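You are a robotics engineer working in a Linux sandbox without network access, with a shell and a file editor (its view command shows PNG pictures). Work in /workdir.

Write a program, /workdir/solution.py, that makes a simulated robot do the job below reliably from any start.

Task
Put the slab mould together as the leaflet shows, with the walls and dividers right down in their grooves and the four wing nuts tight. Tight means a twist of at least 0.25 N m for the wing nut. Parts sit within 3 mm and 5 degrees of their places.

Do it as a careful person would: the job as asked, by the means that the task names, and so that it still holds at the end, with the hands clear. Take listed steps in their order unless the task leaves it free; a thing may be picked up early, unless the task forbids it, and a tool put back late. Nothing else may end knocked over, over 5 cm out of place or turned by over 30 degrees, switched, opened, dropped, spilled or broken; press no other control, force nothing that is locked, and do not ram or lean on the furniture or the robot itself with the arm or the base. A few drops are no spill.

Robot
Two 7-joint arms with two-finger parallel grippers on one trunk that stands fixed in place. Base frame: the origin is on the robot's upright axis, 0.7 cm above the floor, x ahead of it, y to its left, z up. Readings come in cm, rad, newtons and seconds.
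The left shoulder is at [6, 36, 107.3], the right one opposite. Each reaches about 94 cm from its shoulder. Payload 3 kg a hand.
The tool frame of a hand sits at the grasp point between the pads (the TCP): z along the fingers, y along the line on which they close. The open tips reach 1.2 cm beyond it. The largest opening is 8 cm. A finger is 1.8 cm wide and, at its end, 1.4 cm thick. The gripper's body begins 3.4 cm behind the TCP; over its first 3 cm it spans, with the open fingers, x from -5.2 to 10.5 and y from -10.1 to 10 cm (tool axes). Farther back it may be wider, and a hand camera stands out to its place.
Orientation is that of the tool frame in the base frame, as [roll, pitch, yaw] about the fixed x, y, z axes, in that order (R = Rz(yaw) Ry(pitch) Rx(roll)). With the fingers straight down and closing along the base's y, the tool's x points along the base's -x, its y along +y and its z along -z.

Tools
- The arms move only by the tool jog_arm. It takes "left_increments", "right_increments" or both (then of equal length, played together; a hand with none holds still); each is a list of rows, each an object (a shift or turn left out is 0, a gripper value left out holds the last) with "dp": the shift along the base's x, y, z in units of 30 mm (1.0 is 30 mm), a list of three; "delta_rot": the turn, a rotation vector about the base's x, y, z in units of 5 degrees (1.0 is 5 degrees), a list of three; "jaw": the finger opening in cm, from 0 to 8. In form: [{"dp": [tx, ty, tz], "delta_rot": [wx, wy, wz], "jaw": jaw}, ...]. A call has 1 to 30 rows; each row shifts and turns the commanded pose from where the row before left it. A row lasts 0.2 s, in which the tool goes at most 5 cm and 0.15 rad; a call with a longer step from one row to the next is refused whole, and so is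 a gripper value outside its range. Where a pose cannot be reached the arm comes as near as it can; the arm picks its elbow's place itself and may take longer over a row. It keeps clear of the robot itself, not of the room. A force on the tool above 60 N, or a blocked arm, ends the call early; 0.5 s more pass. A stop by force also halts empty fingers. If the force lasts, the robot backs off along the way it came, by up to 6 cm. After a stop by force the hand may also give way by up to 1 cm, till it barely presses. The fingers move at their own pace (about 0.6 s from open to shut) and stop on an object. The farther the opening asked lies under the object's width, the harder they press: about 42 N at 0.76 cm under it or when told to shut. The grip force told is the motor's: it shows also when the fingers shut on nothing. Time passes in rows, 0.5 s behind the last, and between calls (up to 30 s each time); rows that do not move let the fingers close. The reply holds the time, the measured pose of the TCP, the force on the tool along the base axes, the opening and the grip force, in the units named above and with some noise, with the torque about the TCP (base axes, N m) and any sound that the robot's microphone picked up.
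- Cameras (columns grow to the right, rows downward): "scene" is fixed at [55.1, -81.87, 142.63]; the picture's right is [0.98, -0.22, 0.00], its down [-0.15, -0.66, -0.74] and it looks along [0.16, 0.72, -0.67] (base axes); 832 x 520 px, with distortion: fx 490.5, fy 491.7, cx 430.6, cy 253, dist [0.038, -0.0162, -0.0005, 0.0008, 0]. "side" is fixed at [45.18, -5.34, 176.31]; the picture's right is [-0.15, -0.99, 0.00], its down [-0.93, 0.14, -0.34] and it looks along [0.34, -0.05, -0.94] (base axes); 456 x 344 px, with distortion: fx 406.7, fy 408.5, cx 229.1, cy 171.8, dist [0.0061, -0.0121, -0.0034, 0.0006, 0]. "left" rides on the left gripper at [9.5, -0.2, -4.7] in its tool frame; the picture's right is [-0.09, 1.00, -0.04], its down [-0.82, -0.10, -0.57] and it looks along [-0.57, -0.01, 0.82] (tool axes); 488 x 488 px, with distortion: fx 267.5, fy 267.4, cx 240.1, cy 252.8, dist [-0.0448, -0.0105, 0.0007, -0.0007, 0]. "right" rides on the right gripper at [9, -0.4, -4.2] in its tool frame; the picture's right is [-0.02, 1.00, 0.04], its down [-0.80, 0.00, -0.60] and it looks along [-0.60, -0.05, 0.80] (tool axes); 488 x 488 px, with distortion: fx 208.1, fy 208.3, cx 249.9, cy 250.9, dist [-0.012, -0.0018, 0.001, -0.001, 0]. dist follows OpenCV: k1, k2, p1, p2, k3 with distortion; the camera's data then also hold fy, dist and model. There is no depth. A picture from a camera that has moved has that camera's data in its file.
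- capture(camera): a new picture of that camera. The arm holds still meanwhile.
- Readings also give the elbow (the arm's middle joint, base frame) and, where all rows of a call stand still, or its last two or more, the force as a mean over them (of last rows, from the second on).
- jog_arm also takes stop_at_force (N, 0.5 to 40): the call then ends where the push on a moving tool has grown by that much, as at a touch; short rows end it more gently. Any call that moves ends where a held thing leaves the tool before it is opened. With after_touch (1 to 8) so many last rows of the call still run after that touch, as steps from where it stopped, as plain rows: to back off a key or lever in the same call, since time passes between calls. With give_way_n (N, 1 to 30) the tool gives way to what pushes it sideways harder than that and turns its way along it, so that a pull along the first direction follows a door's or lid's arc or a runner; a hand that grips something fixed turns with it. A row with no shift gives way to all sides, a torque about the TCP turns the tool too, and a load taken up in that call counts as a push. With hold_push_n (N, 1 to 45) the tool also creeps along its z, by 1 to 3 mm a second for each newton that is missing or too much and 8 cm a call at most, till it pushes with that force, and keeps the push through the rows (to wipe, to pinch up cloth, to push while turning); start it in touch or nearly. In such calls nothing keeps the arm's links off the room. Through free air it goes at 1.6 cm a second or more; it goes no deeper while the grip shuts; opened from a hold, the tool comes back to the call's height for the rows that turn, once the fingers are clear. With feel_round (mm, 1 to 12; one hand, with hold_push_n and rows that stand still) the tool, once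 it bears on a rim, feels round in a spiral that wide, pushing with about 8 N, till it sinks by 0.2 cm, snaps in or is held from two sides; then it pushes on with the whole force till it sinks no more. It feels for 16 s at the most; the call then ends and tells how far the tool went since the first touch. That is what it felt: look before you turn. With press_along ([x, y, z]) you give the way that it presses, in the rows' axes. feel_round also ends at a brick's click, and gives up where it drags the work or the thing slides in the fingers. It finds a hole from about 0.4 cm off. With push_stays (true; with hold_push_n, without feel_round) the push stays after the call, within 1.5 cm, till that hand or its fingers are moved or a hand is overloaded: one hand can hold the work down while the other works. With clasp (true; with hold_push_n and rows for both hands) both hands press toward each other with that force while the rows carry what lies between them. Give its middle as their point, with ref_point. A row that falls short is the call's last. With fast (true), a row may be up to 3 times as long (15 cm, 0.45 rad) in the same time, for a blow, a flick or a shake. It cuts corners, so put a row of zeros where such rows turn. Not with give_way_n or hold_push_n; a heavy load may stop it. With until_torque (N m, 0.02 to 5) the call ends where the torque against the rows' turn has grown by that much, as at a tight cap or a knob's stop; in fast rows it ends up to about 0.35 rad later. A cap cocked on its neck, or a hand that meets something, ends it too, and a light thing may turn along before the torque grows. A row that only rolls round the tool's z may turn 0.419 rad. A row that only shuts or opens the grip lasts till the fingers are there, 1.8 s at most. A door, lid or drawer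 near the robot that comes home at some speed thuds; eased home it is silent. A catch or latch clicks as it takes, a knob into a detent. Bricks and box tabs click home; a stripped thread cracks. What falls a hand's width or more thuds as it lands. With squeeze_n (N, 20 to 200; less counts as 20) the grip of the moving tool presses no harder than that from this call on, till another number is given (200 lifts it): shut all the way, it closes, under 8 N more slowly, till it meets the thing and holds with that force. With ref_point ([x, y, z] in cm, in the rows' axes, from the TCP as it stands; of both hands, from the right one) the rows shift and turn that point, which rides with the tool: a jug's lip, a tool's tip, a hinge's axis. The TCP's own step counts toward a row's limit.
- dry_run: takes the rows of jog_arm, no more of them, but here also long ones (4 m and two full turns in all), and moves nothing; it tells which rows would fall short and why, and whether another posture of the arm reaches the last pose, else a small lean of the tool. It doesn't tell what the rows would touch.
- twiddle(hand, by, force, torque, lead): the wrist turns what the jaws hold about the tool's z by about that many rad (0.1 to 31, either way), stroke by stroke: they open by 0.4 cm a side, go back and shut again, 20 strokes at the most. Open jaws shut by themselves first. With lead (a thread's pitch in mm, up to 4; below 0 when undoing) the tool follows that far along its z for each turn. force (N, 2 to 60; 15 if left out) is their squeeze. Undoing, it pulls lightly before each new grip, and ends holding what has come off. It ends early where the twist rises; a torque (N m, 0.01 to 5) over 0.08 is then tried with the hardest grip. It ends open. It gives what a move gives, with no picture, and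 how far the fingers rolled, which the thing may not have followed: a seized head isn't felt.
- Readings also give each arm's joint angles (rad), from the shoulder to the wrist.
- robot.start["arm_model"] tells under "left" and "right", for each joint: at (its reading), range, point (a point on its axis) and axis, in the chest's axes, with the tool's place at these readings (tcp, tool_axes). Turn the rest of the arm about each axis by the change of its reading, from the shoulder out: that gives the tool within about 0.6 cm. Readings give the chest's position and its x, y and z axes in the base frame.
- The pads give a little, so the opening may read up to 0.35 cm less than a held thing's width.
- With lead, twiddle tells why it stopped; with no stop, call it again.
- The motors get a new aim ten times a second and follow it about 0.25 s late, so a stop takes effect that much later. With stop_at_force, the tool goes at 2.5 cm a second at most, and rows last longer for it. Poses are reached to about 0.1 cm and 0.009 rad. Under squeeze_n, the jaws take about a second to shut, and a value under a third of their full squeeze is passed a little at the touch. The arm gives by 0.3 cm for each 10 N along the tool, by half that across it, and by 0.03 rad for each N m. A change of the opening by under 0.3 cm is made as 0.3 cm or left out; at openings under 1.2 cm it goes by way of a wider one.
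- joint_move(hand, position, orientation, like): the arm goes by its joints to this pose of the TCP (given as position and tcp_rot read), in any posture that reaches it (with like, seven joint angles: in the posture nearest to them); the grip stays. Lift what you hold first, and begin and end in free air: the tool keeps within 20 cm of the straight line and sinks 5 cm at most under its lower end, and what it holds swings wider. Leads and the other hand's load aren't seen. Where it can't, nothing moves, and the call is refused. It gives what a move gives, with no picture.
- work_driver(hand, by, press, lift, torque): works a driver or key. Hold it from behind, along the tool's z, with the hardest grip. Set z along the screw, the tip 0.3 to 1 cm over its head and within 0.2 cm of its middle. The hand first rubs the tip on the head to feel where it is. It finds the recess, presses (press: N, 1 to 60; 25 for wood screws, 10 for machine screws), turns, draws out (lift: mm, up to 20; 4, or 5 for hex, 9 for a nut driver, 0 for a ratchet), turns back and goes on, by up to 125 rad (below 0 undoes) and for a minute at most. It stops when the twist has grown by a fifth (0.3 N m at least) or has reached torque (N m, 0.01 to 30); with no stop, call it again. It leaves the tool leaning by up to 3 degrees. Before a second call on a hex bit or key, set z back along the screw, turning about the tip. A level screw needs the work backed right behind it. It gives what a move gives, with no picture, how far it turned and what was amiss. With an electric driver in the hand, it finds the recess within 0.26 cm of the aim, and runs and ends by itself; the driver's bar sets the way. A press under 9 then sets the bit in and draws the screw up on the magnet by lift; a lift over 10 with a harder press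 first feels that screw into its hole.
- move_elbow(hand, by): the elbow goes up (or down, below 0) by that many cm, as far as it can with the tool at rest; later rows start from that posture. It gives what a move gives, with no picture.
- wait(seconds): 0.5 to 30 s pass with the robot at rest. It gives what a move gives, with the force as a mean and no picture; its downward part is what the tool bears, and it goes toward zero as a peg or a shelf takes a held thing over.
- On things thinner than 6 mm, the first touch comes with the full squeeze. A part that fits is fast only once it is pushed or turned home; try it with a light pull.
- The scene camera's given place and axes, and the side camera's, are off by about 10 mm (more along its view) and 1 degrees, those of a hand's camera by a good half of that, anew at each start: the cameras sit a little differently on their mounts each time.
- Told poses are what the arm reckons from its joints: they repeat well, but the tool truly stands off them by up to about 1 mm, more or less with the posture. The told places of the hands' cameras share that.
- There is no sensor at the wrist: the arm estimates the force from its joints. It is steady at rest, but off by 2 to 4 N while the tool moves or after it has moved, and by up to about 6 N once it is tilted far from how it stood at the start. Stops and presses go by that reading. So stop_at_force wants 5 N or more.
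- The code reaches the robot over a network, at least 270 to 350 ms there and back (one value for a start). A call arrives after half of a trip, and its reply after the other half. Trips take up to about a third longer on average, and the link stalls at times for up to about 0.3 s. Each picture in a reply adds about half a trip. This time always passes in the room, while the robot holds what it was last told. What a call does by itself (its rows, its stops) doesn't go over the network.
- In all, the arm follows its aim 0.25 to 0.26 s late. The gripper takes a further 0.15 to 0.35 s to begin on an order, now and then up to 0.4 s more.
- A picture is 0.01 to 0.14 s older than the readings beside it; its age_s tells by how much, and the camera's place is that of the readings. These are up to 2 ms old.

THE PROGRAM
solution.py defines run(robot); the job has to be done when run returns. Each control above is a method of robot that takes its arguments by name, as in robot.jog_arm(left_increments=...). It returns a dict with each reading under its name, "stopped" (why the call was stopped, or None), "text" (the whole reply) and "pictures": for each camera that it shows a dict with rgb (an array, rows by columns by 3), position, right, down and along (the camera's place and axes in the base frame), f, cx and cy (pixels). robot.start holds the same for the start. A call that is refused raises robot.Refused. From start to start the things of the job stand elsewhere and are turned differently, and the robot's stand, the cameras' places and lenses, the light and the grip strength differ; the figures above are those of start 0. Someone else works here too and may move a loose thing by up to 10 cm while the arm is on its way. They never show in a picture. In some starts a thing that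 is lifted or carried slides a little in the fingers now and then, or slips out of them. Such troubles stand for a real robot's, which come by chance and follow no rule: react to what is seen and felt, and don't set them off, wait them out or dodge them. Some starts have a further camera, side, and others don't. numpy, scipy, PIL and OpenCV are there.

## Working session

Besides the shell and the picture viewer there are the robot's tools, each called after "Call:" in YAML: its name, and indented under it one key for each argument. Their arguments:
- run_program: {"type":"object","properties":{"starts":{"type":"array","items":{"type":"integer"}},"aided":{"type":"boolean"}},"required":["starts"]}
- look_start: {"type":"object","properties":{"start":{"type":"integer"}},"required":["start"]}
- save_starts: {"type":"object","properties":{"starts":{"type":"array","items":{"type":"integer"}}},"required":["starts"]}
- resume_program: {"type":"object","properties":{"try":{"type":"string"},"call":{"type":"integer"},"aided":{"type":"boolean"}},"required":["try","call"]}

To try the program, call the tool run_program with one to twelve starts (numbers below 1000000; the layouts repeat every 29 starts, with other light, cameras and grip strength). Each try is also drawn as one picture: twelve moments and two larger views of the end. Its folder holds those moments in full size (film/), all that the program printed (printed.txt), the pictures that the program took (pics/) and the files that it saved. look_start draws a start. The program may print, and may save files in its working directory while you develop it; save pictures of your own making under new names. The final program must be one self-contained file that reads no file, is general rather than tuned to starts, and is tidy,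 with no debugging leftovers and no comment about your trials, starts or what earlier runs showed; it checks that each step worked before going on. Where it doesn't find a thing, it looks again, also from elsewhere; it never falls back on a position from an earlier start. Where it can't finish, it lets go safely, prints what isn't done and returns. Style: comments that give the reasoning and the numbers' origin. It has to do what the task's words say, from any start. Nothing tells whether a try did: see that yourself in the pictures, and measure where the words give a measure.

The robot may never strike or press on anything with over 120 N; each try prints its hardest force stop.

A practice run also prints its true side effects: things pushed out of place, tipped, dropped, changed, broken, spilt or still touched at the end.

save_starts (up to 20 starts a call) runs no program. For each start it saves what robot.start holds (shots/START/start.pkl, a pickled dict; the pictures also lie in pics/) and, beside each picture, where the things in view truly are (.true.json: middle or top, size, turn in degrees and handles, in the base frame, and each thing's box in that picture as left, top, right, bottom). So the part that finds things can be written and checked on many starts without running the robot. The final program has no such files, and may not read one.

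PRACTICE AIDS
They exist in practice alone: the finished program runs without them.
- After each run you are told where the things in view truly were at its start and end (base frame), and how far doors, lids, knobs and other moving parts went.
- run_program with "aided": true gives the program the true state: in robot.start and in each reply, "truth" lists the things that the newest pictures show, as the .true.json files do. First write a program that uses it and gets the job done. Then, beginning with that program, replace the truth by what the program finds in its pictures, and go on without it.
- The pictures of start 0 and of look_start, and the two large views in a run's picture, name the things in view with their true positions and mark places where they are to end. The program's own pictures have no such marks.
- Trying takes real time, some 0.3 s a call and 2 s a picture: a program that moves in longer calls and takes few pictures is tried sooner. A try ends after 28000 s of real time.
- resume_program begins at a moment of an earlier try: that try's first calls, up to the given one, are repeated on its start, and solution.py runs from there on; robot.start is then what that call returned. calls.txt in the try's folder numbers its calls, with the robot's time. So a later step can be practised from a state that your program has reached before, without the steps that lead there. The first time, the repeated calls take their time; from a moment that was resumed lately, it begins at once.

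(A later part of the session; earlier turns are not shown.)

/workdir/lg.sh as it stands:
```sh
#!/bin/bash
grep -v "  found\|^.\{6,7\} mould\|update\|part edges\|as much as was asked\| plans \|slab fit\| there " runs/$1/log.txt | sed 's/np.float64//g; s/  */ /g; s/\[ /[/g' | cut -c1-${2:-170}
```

Call:
run_program:
  starts: [297,312,320,322,324,325,327,329,330,331,332,333]
  aided: false

```text
start 297: the program ran to its end; ended at 2670 s after 1124 calls; force stops 0; side effects: none; picture: runs/040_start297/film.png
truly, at the start (base frame, cm): slab mould base middle [80.9, -4.6, 79.0], turned 83.0 degrees; long mould wall middle [77.2, 32.0, 77.8], turned 173.0 degrees; short mould wall middle [82.0, 20.5, 77.8], turned 173.0 degrees; long white divider middle [71.7, -25.3, 77.5], turned 164.0 degrees; short blue divider middle [68.6, -33.1, 77.5], turned 164.0 degrees; clamp bar middle [67.5, -44.1, 75.6], turned 157.0 degrees; long mould wall middle [76.6, 26.9, 77.8], turned 173.0 degrees; short mould wall middle [81.4, 15.4, 77.8], turned -7.0 degrees; long white divider middle [70.3, -30.7, 77.5], turned 164.0 degrees; short blue divider middle [68.8, -37.4, 77.5], turned 158.0 degrees; clamp bar middle [61.1, -46.5, 75.6], turned 149.0 degrees; wing nut middle [70.3, 20.5, 76.0], turned -70.0 degrees; wing nut middle [67.2, 17.6, 76.0], turned -18.0 degrees; wing nut middle [61.1, 20.7, 75.7], turned -34.0 degrees; wing nut middle [61.9, 13.9, 74.9], turned -141.0 degrees; divider board middle [68.7, -36.4, 75.2], turned -106.0 degrees
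truly, at the end (base frame, cm): slab mould base middle [64.7, -3.5, 79.0], turned 83.0 degrees; long mould wall middle [73.2, -4.6, 78.7], turned 83.0 degrees; short mould wall middle [66.0, 8.0, 78.7], turned 173.0 degrees; long white divider middle [62.1, -3.3, 79.0], turned -96.0 degrees; short blue divider middle [64.3, -7.3, 79.0], turned 173.0 degrees; clamp bar middle [66.1, 8.0, 82.3], turned 173.0 degrees; long mould wall middle [56.2, -2.6, 78.7], turned -97.0 degrees; short mould wall middle [63.4, -15.2, 78.7], turned -7.0 degrees; long white divider middle [67.4, -3.9, 79.0], turned -97.0 degrees; short blue divider middle [65.2, 0.1, 79.0], turned 173.0 degrees; clamp bar middle [63.4, -15.1, 82.3], turned 173.0 degrees; wing nut middle [52.8, -13.8, 84.0], turned 122.0 degrees; wing nut middle [55.5, 9.2, 84.0], turned -44.0 degrees; wing nut middle [73.9, -16.3, 84.0], turned -58.0 degrees; wing nut middle [76.6, 6.7, 84.0], turned 115.0 degrees; divider board middle [68.7, -36.4, 75.2], turned -106.0 degrees
Trying again: the fingers met something above the clamp bar

start 312: the program ran to its end; ended at 2142 s after 934 calls; force stops 0; side effects: none; picture: runs/040_start312/film.png
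truly, at the start (base frame, cm): slab mould base middle [78.1, -5.1, 77.6], turned -108.0 degrees; long mould wall middle [80.5, 32.0, 76.5], turned 170.0 degrees; short mould wall middle [84.3, 21.3, 76.5], turned 170.0 degrees; long white divider middle [71.2, -25.7, 76.1], turned 176.0 degrees; short blue divider middle [71.1, -32.3, 76.1], turned 174.0 degrees; clamp bar middle [70.1, -41.3, 74.4], turned 176.0 degrees; long mould wall middle [79.6, 27.4, 76.5], turned 170.0 degrees; short mould wall middle [83.4, 16.6, 76.5], turned -10.0 degrees; long white divider middle [69.9, -29.3, 76.1], turned 166.0 degrees; short blue divider middle [70.4, -37.6, 76.1], turned 176.0 degrees; clamp bar middle [69.8, -45.5, 74.4], turned 176.0 degrees; wing nut middle [72.3, 24.4, 74.8], turned 94.0 degrees; wing nut middle [70.6, 19.5, 74.8], turned 179.0 degrees; wing nut middle [65.8, 23.7, 74.8], turned 141.0 degrees; wing nut middle [64.5, 21.0, 74.8], turned -58.0 degrees; divider board middle [70.5, -35.1, 74.1], turned -94.0 degrees
truly, at the end (base frame, cm): slab mould base middle [65.0, 1.2, 77.6], turned -108.0 degrees; long mould wall middle [72.4, -1.2, 77.3], turned 72.0 degrees; short mould wall middle [61.8, -8.9, 77.3], turned -18.0 degrees; long white divider middle [67.3, 0.5, 77.6], turned -108.0 degrees; short blue divider middle [66.0, 4.4, 77.6], turned 162.0 degrees; clamp bar middle [68.2, 11.3, 80.6], turned -18.0 degrees; long mould wall middle [57.6, 3.6, 77.3], turned -108.0 degrees; short mould wall middle [68.2, 11.3, 77.3], turned 162.0 degrees; long white divider middle [62.7, 2.0, 77.6], turned -108.0 degrees; short blue divider middle [63.9, -2.0, 77.6], turned 162.0 degrees; clamp bar middle [61.8, -8.9, 80.6], turned 162.0 degrees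; wing nut middle [52.5, -6.0, 82.2], turned 177.0 degrees; wing nut middle [71.0, -11.9, 82.2], turned -42.0 degrees; wing nut middle [59.0, 14.2, 82.2], turned -149.0 degrees; wing nut middle [77.4, 8.3, 82.2], turned 56.0 degrees; divider board middle [70.5, -35.1, 74.1], turned -94.0 degrees

start 320: the program ran to its end; ended at 2405 s after 1026 calls; force stops 0; side effects: none; picture: runs/040_start320/film.png
truly, at the start (base frame, cm): slab mould base middle [73.9, -12.9, 79.2], turned 0.0 degrees; long mould wall middle [76.7, 29.0, 78.1], turned 173.0 degrees; short mould wall middle [81.1, 18.5, 78.1], turned 173.0 degrees; long white divider middle [70.3, -29.8, 77.8], turned 179.0 degrees; short blue divider middle [68.6, -38.6, 77.8], turned -173.0 degrees; clamp bar middle [70.0, -45.4, 76.1], turned 179.0 degrees; long mould wall middle [76.2, 24.3, 78.1], turned 173.0 degrees; short mould wall middle [80.6, 13.8, 78.1], turned -7.0 degrees; long white divider middle [68.1, -33.9, 77.8], turned 164.0 degrees; short blue divider middle [70.1, -41.7, 77.8], turned 179.0 degrees; clamp bar middle [70.0, -49.6, 76.1], turned 179.0 degrees; wing nut middle [68.8, 19.1, 76.5], turned 9.0 degrees; wing nut middle [68.7, 13.6, 76.5], turned 156.0 degrees; wing nut middle [62.1, 19.1, 76.2], turned -25.0 degrees; wing nut middle [62.4, 14.9, 76.5], turned -179.0 degrees; wall board middle [75.8, 21.5, 75.8], turned -97.0 degrees
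truly, at the end (base frame, cm): slab mould base middle [65.9, -1.3, 79.2], turned 0.0 degrees; long mould wall middle [65.9, 6.4, 79.0], turned -180.0 degrees; short mould wall middle [76.5, -1.2, 79.0], turned 90.0 degrees; long white divider middle [65.9, -3.7, 79.2], turned -180.0 degrees; short blue divider middle [69.2, -1.3, 79.2], turned -90.0 degrees; clamp bar middle [76.4, -1.2, 82.2], turned -90.0 degrees; long mould wall middle [65.9, -9.0, 79.0], turned 0.0 degrees; short mould wall middle [55.3, -1.3, 79.0], turned -90.0 degrees; long white divider middle [65.9, 1.2, 79.2], turned -180.0 degrees; short blue divider middle [62.5, -1.3, 79.2], turned -90.0 degrees; clamp bar middle [55.3, -1.4, 82.2], turned -90.0 degrees; wing nut middle [55.3, -11.0, 83.8], turned 103.0 degrees; wing nut middle [76.5, -11.0, 83.8], turned 145.0 degrees; wing nut middle [55.3, 8.4, 83.8], turned 134.0 degrees; wing nut middle [76.4, 8.4, 83.8], turned -23.0 degrees; divider board middle [70.1, -39.3, 75.8], turned -91.0 degrees

start 322: the program ran to its end; ended at 2579 s after 1063 calls; force stops 0; side effects: none; picture: runs/040_start322/film.png
truly, at the start (base frame, cm): slab mould base middle [77.9, -3.8, 78.2], turned -175.0 degrees; long mould wall middle [75.5, 34.1, 77.0], turned -166.0 degrees; short mould wall middle [83.7, 25.5, 77.0], turned -166.0 degrees; long white divider middle [72.3, -25.3, 76.7], turned -165.0 degrees; short blue divider middle [74.4, -33.3, 76.7], turned -166.0 degrees; clamp bar middle [75.5, -41.5, 74.9], turned -169.0 degrees; long mould wall middle [76.7, 29.3, 77.0], turned -166.0 degrees; short mould wall middle [84.9, 20.8, 77.0], turned 14.0 degrees; long white divider middle [74.8, -28.4, 76.7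], turned -170.0 degrees; short blue divider middle [75.4, -37.2, 76.7], turned -165.0 degrees; clamp bar middle [85.9, -43.3, 74.9], turned -167.0 degrees; wing nut middle [71.3, 21.4, 75.3], turned 105.0 degrees; wing nut middle [73.5, 15.6, 75.0], turned 132.0 degrees; wing nut middle [67.3, 23.4, 75.3], turned -107.0 degrees; wing nut middle [64.7, 14.5, 75.0], turned 41.0 degrees; wall board middle [77.4, 26.5, 74.6], turned -76.0 degrees
truly, at the end (base frame, cm): slab mould base middle [65.9, -5.6, 78.2], turned -166.0 degrees; long mould wall middle [67.9, -13.4, 77.9], turned 14.0 degrees; short mould wall middle [76.6, -2.7, 77.9], turned 104.0 degrees; long white divider middle [65.3, -3.0, 78.2], turned -165.0 degrees; short blue divider middle [62.5, -6.4, 78.2], turned -75.0 degrees; clamp bar middle [55.2, -8.4, 81.3], turned -76.0 degrees; long mould wall middle [63.9, 2.3, 77.9], turned -165.0 degrees; short mould wall middle [55.2, -8.3, 77.9], turned -76.0 degrees; long white divider middle [66.6, -7.9, 78.2], turned -165.0 degrees; short blue divider middle [69.3, -4.6, 78.2], turned -76.0 degrees; clamp bar middle [76.5, -2.8, 81.3], turned -76.0 degrees; wing nut middle [10.8, -13.9, 5.2], turned -36.0 degrees; wing nut middle [52.7, 1.5, 83.3], turned 14.0 degrees; wing nut middle [57.7, -18.1, 83.3], turned 7.0 degrees; wing nut middle [74.1, 7.0, 83.3], turned -152.0 degrees; divider board middle [74.8, -34.8, 74.6], turned -75.0 degrees
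Trying again: the fingers missed the nut's hub
Trying again: no wing nut is to be seen
Trying again: no wing nut is to be seen
Trying again: no wing nut is to be seen
Trying again: no wing nut is to be seen
Trying again: no wing nut is to be seen
Trying again: no wing nut is to be seen
Trying again: no wing nut is to be seen
Trying again: no wing nut is to be seen
Not done: wing nut, 1 of 4 not in place
Not done: wing nut, 3 not known to be tight

start 324: the program ran to its end; ended at 2709 s after 1084 calls; force stops 0; side effects: slab nut1 on the floor; picture: runs/040_start324/film.png
truly, at the start (base frame, cm): slab mould base middle [75.2, -1.2, 77.6], turned -78.0 degrees; long mould wall middle [70.7, 37.2, 76.5], turned 177.0 degrees; short mould wall middle [75.8, 27.3, 76.5], turned 177.0 degrees; long white divider middle [74.4, -22.4, 76.2], turned -161.0 degrees; short blue divider middle [76.9, -29.8, 76.2], turned -161.0 degrees; clamp bar middle [77.8, -37.1, 74.5], turned -162.0 degrees; long mould wall middle [70.5, 32.6, 76.5], turned 177.0 degrees; short mould wall middle [75.5, 22.7, 76.5], turned -3.0 degrees; long white divider middle [74.8, -28.1, 76.2], turned -160.0 degrees; short blue divider middle [77.7, -32.4, 76.2], turned -162.0 degrees; clamp bar middle [79.3, -40.9, 74.5], turned -165.0 degrees; wing nut middle [64.0, 25.2, 74.9], turned -62.0 degrees; wing nut middle [65.6, 17.6, 73.9], turned -145.0 degrees; wing nut middle [52.6, 24.3, 73.9], turned -55.0 degrees; wing nut middle [56.1, 16.5, 73.9], turned -156.0 degrees; wall board middle [70.3, 29.9, 74.2], turned -93.0 degrees
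truly, at the end (base frame, cm): slab mould base middle [67.3, -3.6, 77.6], turned -78.0 degrees; long mould wall middle [74.8, -2.0, 77.4], turned 102.0 degrees; short mould wall middle [69.5, -13.7, 77.4], turned 12.0 degrees; long white divider middle [69.7, -3.1, 77.6], turned -78.0 degrees; short blue divider middle [68.0, -6.8, 77.6], turned -168.0 degrees; clamp bar middle [65.2, 6.6, 80.6], turned -168.0 degrees; long mould wall middle [59.9, -5.1, 77.4], turned -78.0 degrees; short mould wall middle [65.2, 6.6, 77.4], turned -168.0 degrees; long white divider middle [65.0, -4.1, 77.6], turned -78.0 degrees; short blue divider middle [66.6, -0.4, 77.6], turned -168.0 degrees; clamp bar middle [69.4, -13.7, 80.6], turned -168.0 degrees; wing nut middle [60.1, -15.7, 82.4], turned 3.0 degrees; wing nut middle [-52.1, 23.1, -0.2], turned 94.0 degrees; wing nut middle [55.9, 4.7, 82.6], turned -8.0 degrees; wing nut middle [74.5, 8.5, 82.4], turned 27.0 degrees; wall board middle [70.4, 29.8, 74.2], turned -93.0 degrees
Trying again: the wing nut slipped out of the fingers
Trying again: no wing nut is to be seen
Trying again: no wing nut is to be seen
Trying again: no wing nut is to be seen
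Trying again: no wing nut is to be seen
Trying again: no wing nut is to be seen
Trying again: no wing nut is to be seen
Trying again: no wing nut is to be seen
Trying again: no wing nut is to be seen
Not done: wing nut, 1 of 4 not in place
Not done: wing nut, 3 not known to be tight

start 325: the program ran to its end; ended at 3128 s after 1281 calls; force stops 0; side effects: none; picture: runs/040_start325/film.png
truly, at the start (base frame, cm): slab mould base middle [77.1, -1.5, 77.9], turned -75.0 degrees; long mould wall middle [71.1, 34.4, 76.8], turned -168.0 degrees; short mould wall middle [78.9, 25.8, 76.8], turned -168.0 degrees; long white divider middle [76.1, -22.6, 76.4], turned -162.0 degrees; short blue divider middle [77.8, -29.2, 76.4], turned 16.0 degrees; clamp bar middle [81.1, -37.8, 74.7], turned -162.0 degrees; long mould wall middle [72.1, 29.7, 76.8], turned -168.0 degrees; short mould wall middle [79.9, 21.1, 76.8], turned 12.0 degrees; long white divider middle [77.4, -26.5, 76.4], turned -162.0 degrees; short blue divider middle [80.9, -35.2, 76.4], turned -162.0 degrees; clamp bar middle [85.7, -41.7, 74.7], turned -171.0 degrees; wing nut middle [66.8, 20.8, 75.1], turned -6.0 degrees; wing nut middle [67.9, 15.6, 74.8], turned 85.0 degrees; wing nut middle [57.2, 24.6, 74.2], turned 125.0 degrees; wing nut middle [61.9, 20.7, 74.8], turned 107.0 degrees; divider board middle [79.1, -31.8, 74.4], turned -72.0 degrees
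truly, at the end (base frame, cm): slab mould base middle [67.5, -3.6, 77.9], turned -79.0 degrees; long mould wall middle [75.4, -2.1, 77.6], turned 101.0 degrees; short mould wall middle [65.6, 7.1, 77.6], turned -169.0 degrees; long white divider middle [70.0, -3.1, 77.9], turned -80.0 degrees; short blue divider middle [68.2, -7.0, 77.9], turned 11.0 degrees; clamp bar middle [65.6, 7.0, 80.9], turned -169.0 degrees; long mould wall middle [59.8, -5.1, 77.6], turned -79.0 degrees; short mould wall middle [69.6, -14.2, 77.6], turned 11.0 degrees; long white divider middle [65.1, -4.0, 77.9], turned -80.0 degrees; short blue divider middle [67.0, -0.2, 77.9], turned -169.0 degrees; clamp bar middle [69.6, -14.2, 80.9], turned -170.0 degrees; wing nut middle [59.8, -16.1, 82.6], turned -47.0 degrees; wing nut middle [55.8, 5.2, 82.5], turned -128.0 degrees; wing nut middle [79.3, -12.4, 82.6], turned 5.0 degrees; wing nut middle [75.3, 8.9, 82.6], turned 3.0 degrees; wall board middle [73.0, 27.9, 74.4], turned -77.0 degrees
Trying again: the left hand did not arrive: stopped in row 8 (left hand): the held thing left the tool; the commanded pose is now the measured one
Trying again: the right hand did not arrive: stopped in row 2 (right hand): the held thing left the tool; the commanded pose is now the measured one
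Trying again: the left hand did not arrive: stopped in row 14 (left hand): the held thing left the tool; the commanded pose is now the measured one
Trying again: the left hand did not arrive: stopped in row 5 (left hand): the held thing left the tool; the commanded pose is now the measured one
Trying again: the wing nut slipped out of the fingers

start 327: the program ran to its end; ended at 2272 s after 987 calls; force stops 0; side effects: none; picture: runs/040_start327/film.png
truly, at the start (base frame, cm): slab mould base middle [74.1, 7.3, 78.3], turned 98.0 degrees; long mould wall middle [73.1, 47.0, 77.2], turned -173.0 degrees; short mould wall middle [79.9, 37.7, 77.2], turned -173.0 degrees; long white divider middle [74.3, -13.5, 76.9], turned -172.0 degrees; short blue divider middle [74.3, -22.7, 76.9], turned -2.0 degrees; clamp bar middle [76.1, -28.7, 75.2], turned 177.0 degrees; long mould wall middle [73.6, 42.2, 77.2], turned -173.0 degrees; short mould wall middle [80.5, 33.0, 77.2], turned 7.0 degrees; long white divider middle [75.1, -17.5, 76.9], turned 177.0 degrees; short blue divider middle [74.7, -25.5, 76.9], turned 177.0 degrees; clamp bar middle [75.0, -33.2, 75.2], turned 175.0 degrees; wing nut middle [68.8, 37.7, 75.6], turned -47.0 degrees; wing nut middle [67.9, 31.5, 75.6], turned -3.0 degrees; wing nut middle [57.0, 37.5, 74.4], turned -161.0 degrees; wing nut middle [58.6, 30.2, 74.5], turned 154.0 degrees; divider board middle [74.8, -23.1, 74.9], turned -93.0 degrees
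truly, at the end (base frame, cm): slab mould base middle [63.6, 7.2, 78.3], turned 96.0 degrees; long mould wall middle [71.4, 8.0, 78.1], turned 96.0 degrees; short mould wall middle [62.6, 17.9, 78.1], turned -174.0 degrees; long white divider middle [61.2, 6.9, 78.3], turned -84.0 degrees; short blue divider middle [64.0, 3.8, 78.3], turned 6.0 degrees; clamp bar middle [62.5, 17.8, 81.4], turned -174.0 degrees; long mould wall middle [55.8, 6.4, 78.1], turned -84.0 degrees; short mould wall middle [64.7, -3.5, 78.1], turned 6.0 degrees; long white divider middle [66.1, 7.4, 78.3], turned -84.0 degrees; short blue divider middle [63.3, 10.6, 78.3], turned -174.0 degrees; clamp bar middle [64.7, -3.5, 81.4], turned -174.0 degrees; wing nut middle [54.9, -4.5, 83.0], turned 180.0 degrees; wing nut middle [72.3, 18.9, 83.0], turned -139.0 degrees; wing nut middle [52.7, 16.9, 83.0], turned 121.0 degrees; wing nut middle [74.5, -2.5, 83.0], turned -131.0 degrees; wall board middle [74.6, 39.6, 74.9], turned -82.0 degrees

start 329: the program ran to its end; ended at 2985 s after 1195 calls; force stops 0; side effects: none; picture: runs/040_start329/film.png
truly, at the start (base frame, cm): slab mould base middle [81.6, 12.9, 77.9], turned -95.0 degrees; long mould wall middle [79.6, 49.2, 76.7], turned -179.0 degrees; short mould wall middle [86.2, 40.8, 76.7], turned -179.0 degrees; long white divider middle [80.9, -11.3, 76.4], turned -153.0 degrees; short blue divider middle [83.5, -18.2, 76.4], turned 13.0 degrees; clamp bar middle [83.8, -25.8, 74.6], turned -171.0 degrees; long mould wall middle [79.7, 44.2, 76.7], turned -179.0 degrees; short mould wall middle [85.9, 34.0, 76.7], turned 1.0 degrees; long white divider middle [83.9, -14.5, 76.4], turned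 -163.0 degrees; short blue divider middle [84.9, -20.5, 76.4], turned -174.0 degrees; clamp bar middle [86.1, -30.5, 74.6], turned -168.0 degrees; wing nut middle [72.0, 37.1, 75.0], turned 45.0 degrees; wing nut middle [70.7, 31.9, 74.7], turned -167.0 degrees; wing nut middle [66.6, 38.2, 75.0], turned 165.0 degrees; wing nut middle [64.1, 29.5, 73.9], turned 170.0 degrees; divider board middle [83.8, -19.8, 74.3], turned -78.0 degrees
truly, at the end (base frame, cm): slab mould base middle [65.5, 8.2, 77.7], turned -90.0 degrees; long mould wall middle [73.7, 8.2, 77.6], turned 90.0 degrees; short mould wall middle [65.5, -3.0, 77.4], turned 0.0 degrees; long white divider middle [62.9, 8.2, 77.7], turned -90.0 degrees; short blue divider middle [65.5, 4.7, 77.7], turned -1.0 degrees; clamp bar middle [65.5, -2.9, 80.9], turned 180.0 degrees; long mould wall middle [57.4, 8.3, 77.3], turned -90.0 degrees; short mould wall middle [65.6, 19.3, 77.5], turned 180.0 degrees; long white divider middle [68.1, 8.2, 77.8], turned -90.0 degrees; short blue divider middle [65.5, 11.8, 77.7], turned 180.0 degrees; clamp bar middle [65.5, 19.4, 80.9], turned 180.0 degrees; wing nut middle [55.1, -2.9, 82.3], turned 11.0 degrees; wing nut middle [75.6, -3.0, 82.8], turned 39.0 degrees; wing nut middle [75.7, 19.3, 82.8], turned 40.0 degrees; wing nut middle [55.3, 19.4, 82.4], turned 108.0 degrees; wall board middle [80.2, 41.4, 74.3], turned -88.0 degrees
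Trying again: the fingers met something above a stud
Trying again: the white divider has moved
Trying again: the white divider has moved

start 330: the program ran to its end; ended at 2900 s after 1171 calls; force stops 0; side effects: none; picture: runs/040_start330/film.png
truly, at the start (base frame, cm): slab mould base middle [81.6, 3.6, 79.5], turned -86.0 degrees; long mould wall middle [75.4, 39.4, 78.4], turned -172.0 degrees; short mould wall middle [82.4, 30.4, 78.4], turned -172.0 degrees; long white divider middle [81.8, -19.0, 78.0], turned 169.0 degrees; short blue divider middle [82.6, -26.7, 78.0], turned 161.0 degrees; clamp bar middle [78.1, -36.8, 76.3], turned 167.0 degrees; long mould wall middle [76.1, 34.8, 78.4], turned -172.0 degrees; short mould wall middle [83.1, 25.8, 78.4], turned 8.0 degrees; long white divider middle [79.6, -23.3, 78.0], turned 161.0 degrees; short blue divider middle [79.6, -32.6, 78.0], turned 168.0 degrees; clamp bar middle [77.9, -40.4, 76.3], turned 168.0 degrees; wing nut middle [69.4, 30.8, 76.7], turned -27.0 degrees; wing nut middle [72.0, 25.6, 76.7], turned -96.0 degrees; wing nut middle [63.1, 25.7, 76.4], turned 161.0 degrees; wing nut middle [61.9, 21.5, 75.7], turned 174.0 degrees; wall board middle [76.5, 32.0, 76.0], turned -82.0 degrees
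truly, at the end (base frame, cm): slab mould base middle [68.0, -0.3, 79.5], turned -86.0 degrees; long mould wall middle [75.8, 0.2, 79.2], turned 94.0 degrees; short mould wall middle [68.8, -10.9, 79.2], turned 4.0 degrees; long white divider middle [70.5, -0.1, 79.5], turned -86.0 degrees; short blue divider middle [67.8, 3.1, 79.5], turned -176.0 degrees; clamp bar middle [67.2, 10.3, 82.5], turned -176.0 degrees; long mould wall middle [60.2, -0.9, 79.2], turned -86.0 degrees; short mould wall middle [67.2, 10.3, 79.2], turned -176.0 degrees; long white divider middle [65.6, -0.5, 79.5], turned -86.0 degrees; short blue divider middle [68.3, -3.6, 79.5], turned -176.0 degrees; clamp bar middle [68.8, -10.9, 82.5], turned -176.0 degrees; wing nut middle [76.8, 11.0, 84.1], turned 57.0 degrees; wing nut middle [59.1, -11.6, 84.1], turned 4.0 degrees; wing nut middle [57.5, 9.5, 84.1], turned 74.0 degrees; wing nut middle [78.4, -10.2, 84.1], turned -163.0 degrees; wall board middle [76.6, 32.0, 76.0], turned -82.0 degrees
Trying again: the left hand did not arrive: stopped in row 6 (left hand): the held thing left the tool; the commanded pose is now the measured one
Trying again: the fingers met something above the clamp bar
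Trying again: the left hand did not arrive: stopped in row 10 (left hand): the held thing left the tool; the commanded pose is now the measured one

start 331: the program ran to its end; ended at 2482 s after 1047 calls; force stops 0; side effects: none; picture: runs/040_start331/film.png
truly, at the start (base frame, cm): slab mould base middle [75.2, -1.3, 78.2], turned -105.0 degrees; long mould wall middle [72.8, 36.0, 77.1], turned -177.0 degrees; short mould wall middle [78.9, 26.7, 77.1], turned -177.0 degrees; long white divider middle [72.8, -21.6, 76.8], turned 176.0 degrees; short blue divider middle [71.0, -29.0, 76.8], turned 176.0 degrees; clamp bar middle [70.8, -38.4, 75.1], turned -6.0 degrees; long mould wall middle [73.1, 31.4, 77.1], turned -177.0 degrees; short mould wall middle [78.8, 24.0, 77.1], turned 2.0 degrees; long white divider middle [70.8, -25.7, 76.8], turned -2.0 degrees; short blue divider middle [71.1, -35.5, 76.8], turned 177.0 degrees; clamp bar middle [71.7, -43.3, 75.1], turned -179.0 degrees; wing nut middle [68.5, 25.8, 75.5], turned 175.0 degrees; wing nut middle [68.6, 20.1, 75.5], turned -173.0 degrees; wing nut middle [59.5, 23.9, 75.2], turned 1.0 degrees; wing nut middle [59.4, 20.3, 75.2], turned -48.0 degrees; divider board middle [71.3, -33.1, 74.8], turned -93.0 degrees
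truly, at the end (base frame, cm): slab mould base middle [64.2, -1.3, 78.2], turned -105.0 degrees; long mould wall middle [71.6, -3.3, 77.9], turned 75.0 degrees; short mould wall middle [61.4, -11.3, 78.0], turned -15.0 degrees; long white divider middle [66.5, -1.9, 78.2], turned -106.0 degrees; short blue divider middle [65.1, 2.0, 78.2], turned 165.0 degrees; clamp bar middle [66.9, 8.8, 81.1], turned -15.0 degrees; long mould wall middle [56.8, 0.8, 78.0], turned -105.0 degrees; short mould wall middle [67.0, 8.8, 78.0], turned 165.0 degrees; long white divider middle [61.8, -0.6, 78.2], turned 75.0 degrees; short blue divider middle [63.2, -4.5, 78.2], turned 165.0 degrees; clamp bar middle [61.5, -11.3, 81.1], turned -15.0 degrees; wing nut middle [52.2, -8.8, 82.7], turned 177.0 degrees; wing nut middle [76.1, 6.3, 82.7], turned 105.0 degrees; wing nut middle [57.7, 11.3, 82.7], turned 21.0 degrees; wing nut middle [70.7, -13.8, 82.7], turned 22.0 degrees; wall board middle [73.3, 28.5, 74.8], turned -87.0 degrees
Trying again: the fingers missed the nut's hub
Trying again: the fingers missed the nut's hub
Trying again: the fingers missed the nut's hub

start 332: the program ran to its end; ended at 2521 s after 1041 calls; force stops 0; side effects: none; picture: runs/040_start332/film.png
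truly, at the start (base frame, cm): slab mould base middle [76.8, 4.7, 78.6], turned -163.0 degrees; long mould wall middle [77.3, 41.8, 77.5], turned 179.0 degrees; short mould wall middle [82.8, 31.8, 77.5], turned 179.0 degrees; long white divider middle [73.1, -17.6, 77.1], turned -165.0 degrees; short blue divider middle [73.3, -24.2, 77.1], turned 180.0 degrees; clamp bar middle [76.4, -31.4, 75.4], turned -163.0 degrees; long mould wall middle [77.2, 37.1, 77.5], turned 179.0 degrees; short mould wall middle [82.7, 29.1, 77.5], turned -2.0 degrees; long white divider middle [74.3, -20.1, 77.1], turned -164.0 degrees; short blue divider middle [76.5, -27.8, 77.1], turned -164.0 degrees; clamp bar middle [79.7, -34.3, 75.4], turned -165.0 degrees; wing nut middle [70.9, 31.0, 75.8], turned 117.0 degrees; wing nut middle [70.8, 23.2, 74.8], turned 78.0 degrees; wing nut middle [64.7, 33.6, 75.8], turned 103.0 degrees; wing nut middle [60.1, 29.1, 74.8], turned -45.0 degrees; wall board middle [77.2, 34.2, 75.1], turned -91.0 degrees
truly, at the end (base frame, cm): slab mould base middle [65.2, -3.5, 78.6], turned -163.0 degrees; long mould wall middle [63.0, 3.9, 78.3], turned -163.0 degrees; short mould wall middle [75.5, -0.5, 78.3], turned 107.0 degrees; long white divider middle [66.0, -5.9, 78.6], turned -163.0 degrees; short blue divider middle [62.1, -4.6, 78.6], turned -73.0 degrees; clamp bar middle [55.1, -6.6, 81.6], turned -73.0 degrees; long mould wall middle [67.5, -11.0, 78.3], turned 17.0 degrees; short mould wall middle [55.1, -6.7, 78.3], turned -73.0 degrees; long white divider middle [64.6, -1.2, 78.6], turned -163.0 degrees; short blue divider middle [68.6, -2.6, 78.6], turned -73.0 degrees; clamp bar middle [75.3, -0.4, 81.6], turned -73.0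 degrees; wing nut middle [57.9, -15.9, 83.2], turned -50.0 degrees; wing nut middle [72.6, 8.9, 83.2], turned 145.0 degrees; wing nut middle [52.2, 2.7, 83.2], turned -16.0 degrees; wing nut middle [78.2, -9.7, 83.2], turned -49.0 degrees; wall board middle [77.2, 34.1, 75.1], turned -91.0 degrees

start 333: the program ran to its end; ended at 3195 s after 1307 calls; force stops 0; side effects: none; picture: runs/040_start333/film.png
truly, at the start (base frame, cm): slab mould base middle [75.7, 5.1, 78.7], turned -79.0 degrees; long mould wall middle [74.4, 42.0, 77.6], turned -175.0 degrees; short mould wall middle [81.0, 32.3, 77.6], turned -175.0 degrees; long white divider middle [77.9, -17.3, 77.2], turned 177.0 degrees; short blue divider middle [76.1, -27.2, 77.2], turned -179.0 degrees; clamp bar middle [78.5, -33.2, 75.5], turned -4.0 degrees; long mould wall middle [74.8, 37.1, 77.6], turned -175.0 degrees; short mould wall middle [82.8, 27.6, 77.6], turned 5.0 degrees; long white divider middle [77.7, -21.4, 77.2], turned 177.0 degrees; short blue divider middle [77.4, -29.5, 77.2], turned 177.0 degrees; clamp bar middle [75.4, -38.0, 75.5], turned 180.0 degrees; wing nut middle [68.6, 32.2, 75.9], turned -44.0 degrees; wing nut middle [69.6, 23.2, 74.8], turned 150.0 degrees; wing nut middle [59.0, 32.3, 74.9], turned 106.0 degrees; wing nut middle [66.2, 25.8, 75.6], turned 90.0 degrees; divider board middle [77.5, -27.0, 75.1], turned -93.0 degrees
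truly, at the end (base frame, cm): slab mould base middle [66.1, 3.1, 78.7], turned -85.0 degrees; long mould wall middle [74.1, 3.7, 78.4], turned 95.0 degrees; short mould wall middle [65.2, 13.9, 78.4], turned -175.0 degrees; long white divider middle [63.6, 2.8, 78.7], turned -85.0 degrees; short blue divider middle [65.9, 6.5, 78.7], turned -175.0 degrees; clamp bar middle [67.1, -7.8, 81.8], turned 5.0 degrees; long mould wall middle [58.1, 2.4, 78.4], turned -85.0 degrees; short mould wall middle [67.0, -7.9, 78.4], turned 5.0 degrees; long white divider middle [68.6, 3.2, 78.7], turned -85.0 degrees; short blue divider middle [66.4, -0.5, 78.7], turned -176.0 degrees; clamp bar middle [65.2, 13.9, 81.8], turned -175.0 degrees; wing nut middle [57.1, -8.6, 83.4], turned -160.0 degrees; wing nut middle [55.2, 13.1, 83.4], turned -148.0 degrees; wing nut middle [77.0, -7.0, 83.4], turned 12.0 degrees; wing nut middle [75.1, 14.8, 83.4], turned -114.0 degrees; wall board middle [74.6, 34.6, 75.1], turned -87.0 degrees
Trying again: the fingers met something above the wing nut
Trying again: the left hand did not arrive: stopped in row 14 (left hand): the held thing left the tool; the commanded pose is now the measured one
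Trying again: the left hand did not arrive: stopped in row 9 (left hand): the held thing left the tool; the commanded pose is now the measured one
```

```bash
cd /workdir; for s in 322 324; do echo == $s; ./lg.sh 040_start$s 190 | awk '{print} /TROUBLE/{exit}' | tail -14; done; echo == 325; ./lg.sh 040_start325 190 | grep -B10 -A6 "wing nut slipped"; echo == 331; ./lg.sh 040_start331 150 | grep -B6 "missed the nut" | grep -v "pinned\|holds\|elbow"
```

```text
== 322
1048.3 stroke 1259 of 180 [-0.13 -0.09 -0.07] 1.37 1.37 [-2.8 -3.8 -2.2] [0.09 -0.04 0.06]
1051.5 CHECKPOINT 450 ('wing nut',) cpu 127
1069.5 board [0.02 -0.07] 0.00 [0.69, 0.64, 0.59] [77.39 26.54]
1069.5 nut fit 0.79 (array([0.04, 0.01, -0.11]), array([0., 0., 1.]))
1069.5 pick left wing nut [71.4 21.4 75.7] y-76 tilt0 off [0. 0. 0.37] open 2.87 cost 1.71
1078.7 left 0.05 grip 1.32 span 1.47 dz 0.10 [-0.2 0.3 -1.3]
1088.8 stud [-0.04 0.21 -0.09] 0.71
1095.2 on stud -0.28 [0.4 -0.7 -3. ]
1098.2 turned -0.35 [-3.9 0.8 7.1] [0.01 0.33 0.09] 1.34
1100.2 pulled 0.18 [-0.4 0. -3.4] 1.34
1109.9 stroke 181 of 180 [-0.15 -0.17 0.08] 1.54 1.51 [-2.4 -1.9 -2.6] [-0.11 0.27 0.06]
1111.3 STOP left None [1.7 -0.2 -4.1] ['heard: thud']
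1113.7 STOP left None [-0.1 -2.1 -3.8] ['heard: thud']
1117.5 TROUBLE the fingers missed the nut's hub
== 324
1079.9 CHECKPOINT 448 ('wing nut',) cpu 121
1093.8 free spots 1410 60 [(array([65.92, 23.44, 74.06]), 180), (array([64.42, 23.44, 74.06]), 150)]
1109.0 board [0.04 -0.01] 0.00 [0.49, 0.44, 0.39] [70.33 29.7 ]
1109.0 nut fit 0.78 (array([-0.04, 0.01, 0.07]), array([0.02, 1. , 0. ]))
1109.0 aside wing nut to [64.42 24.94 75.23] [0.01 0.42 0.91] [64.8 25.6 75.9] y-120 tilt25
1109.0 pick left wing nut [65.4 17.8 75. ] y124 tilt40 off [0.02 0.99 0.3 ] open 3.93 cost 14.29
1128.6 left 0.07 grip 3.23 span 3.33 dz -0.12 [-2. -0.2 2.8]
1144.3 set down [64.8 25.6 75.7] y-120 tilt25 left -0.07 [-2.7 0.9 0.6]
1148.6 CHECKPOINT 474 ('wing nut',) cpu 125
1165.0 board [-0.04 0.02] 0.00 [0.51, 0.46, 0.41] [70.35 29.74]
1165.0 nut fit 0.72 (array([0.03, 0.04, -0.12]), array([0., 0., 1.]))
1165.0 pick left wing nut [64.7 25.4 75.3] y-26 tilt0 off [0. 0. 0.43] open 2.79 cost 1.71
1178.3 left -0.02 grip 1.20 span 1.39 dz 0.04 [-0.7 0. -1. ]
1190.1 TROUBLE the wing nut slipped out of the fingers
== 325
1934.2 pick left wing nut [59.8 28.3 75.4] y-11 tilt0 off [-0.01 0.82 -0.08] open 4.86 cost 1.71
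1949.9 left -0.03 grip 3.37 span 3.46 dz -0.05 [-1.2 -0.2 3.3]
1960.2 set down [62.2 23.8 75.8] y-150 tilt0 left 0.24 [1.4 -0.1 2.7]
1964.1 CHECKPOINT 802 ('wing nut',) cpu 245
1977.3 free spots 1287 60 [(array([69.83, 29.95, 74.13]), 0), (array([69.83, 29.95, 74.13]), 30)]
1991.8 board [-0.05 0.04] 0.10 [0.7, 0.65, 0.59] [73.02 27.89]
1991.8 nut fit 0.79 (array([0.05, 0. , 0. ]), array([-0.02, 0.91, -0.42]))
1991.8 aside wing nut to [69.83 29.95 75.37] [-0.01 0.62 0.79] [70.3 30.8 75.9] y61 tilt51
1991.8 pick left wing nut [69.7 24.5 75.7] y148 tilt26 off [-0.02 1.06 -0.2 ] open 4.87 cost 19.88
2007.3 left -0.03 grip 3.34 span 3.47 dz -0.08 [-1.4 -0.4 2.6]
2019.8 TROUBLE the wing nut slipped out of the fingers
2020.6 STOP left stopped in row 1 (left hand): the held thing left the tool; the commanded pose is now the measured one [-0.5 0.9 0. ] 
2020.6 CHECKPOINT 824 ('wing nut',) cpu 250
2035.9 elbow left 0.84 0.36 1
2054.8 elbow left 1.01 0.32 1
2079.3 elbow right 0.85 0.46 2
2107.2 board [0.02 -0.04] 0.00 [0.67, 0.62, 0.57] [72.99 27.87]
== 331
2060.8 stroke 56 of 65 [-0.03 0.02 0.07] 1.25 1.25 [0.5 1.7 0.8] [0.1 -0.3 0.1]
2064.1 NUT [-10. 9.] right 56 True [-1.4 0.6 14.6] [0.02 -0.01 0. ]
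2066.1 CHECKPOINT 864 ('tighten',) cpu 169
2066.1 pin [10. -9.] left [-10. 2.] [58.9 -10.7 83. ] y75 tilt0 -7.23 8.61
2100.7 TROUBLE the fingers missed the nut's hub
2117.8 CHECKPOINT 887 ('tighten',) cpu 172
2117.8 pin [10. -9.] left [-10. 2.] [58.9 -10.7 83.3] y75 tilt0 -7.23 8.63
2157.8 stroke 99 of 99 [0.1 0.04 0.12] 1.25 0.30 [3.2 -0.2 2.3] [0.12 -0.15 0.02]
2166.3 TROUBLE the fingers missed the nut's hub
2181.5 CHECKPOINT 911 ('tighten',) cpu 175
2181.5 pin [10. -9.] left [-10. -2.] [63.9 -11.6 83.5] y75 tilt20 -3.61 13.61
2221.2 TROUBLE the fingers missed the nut's hub
```

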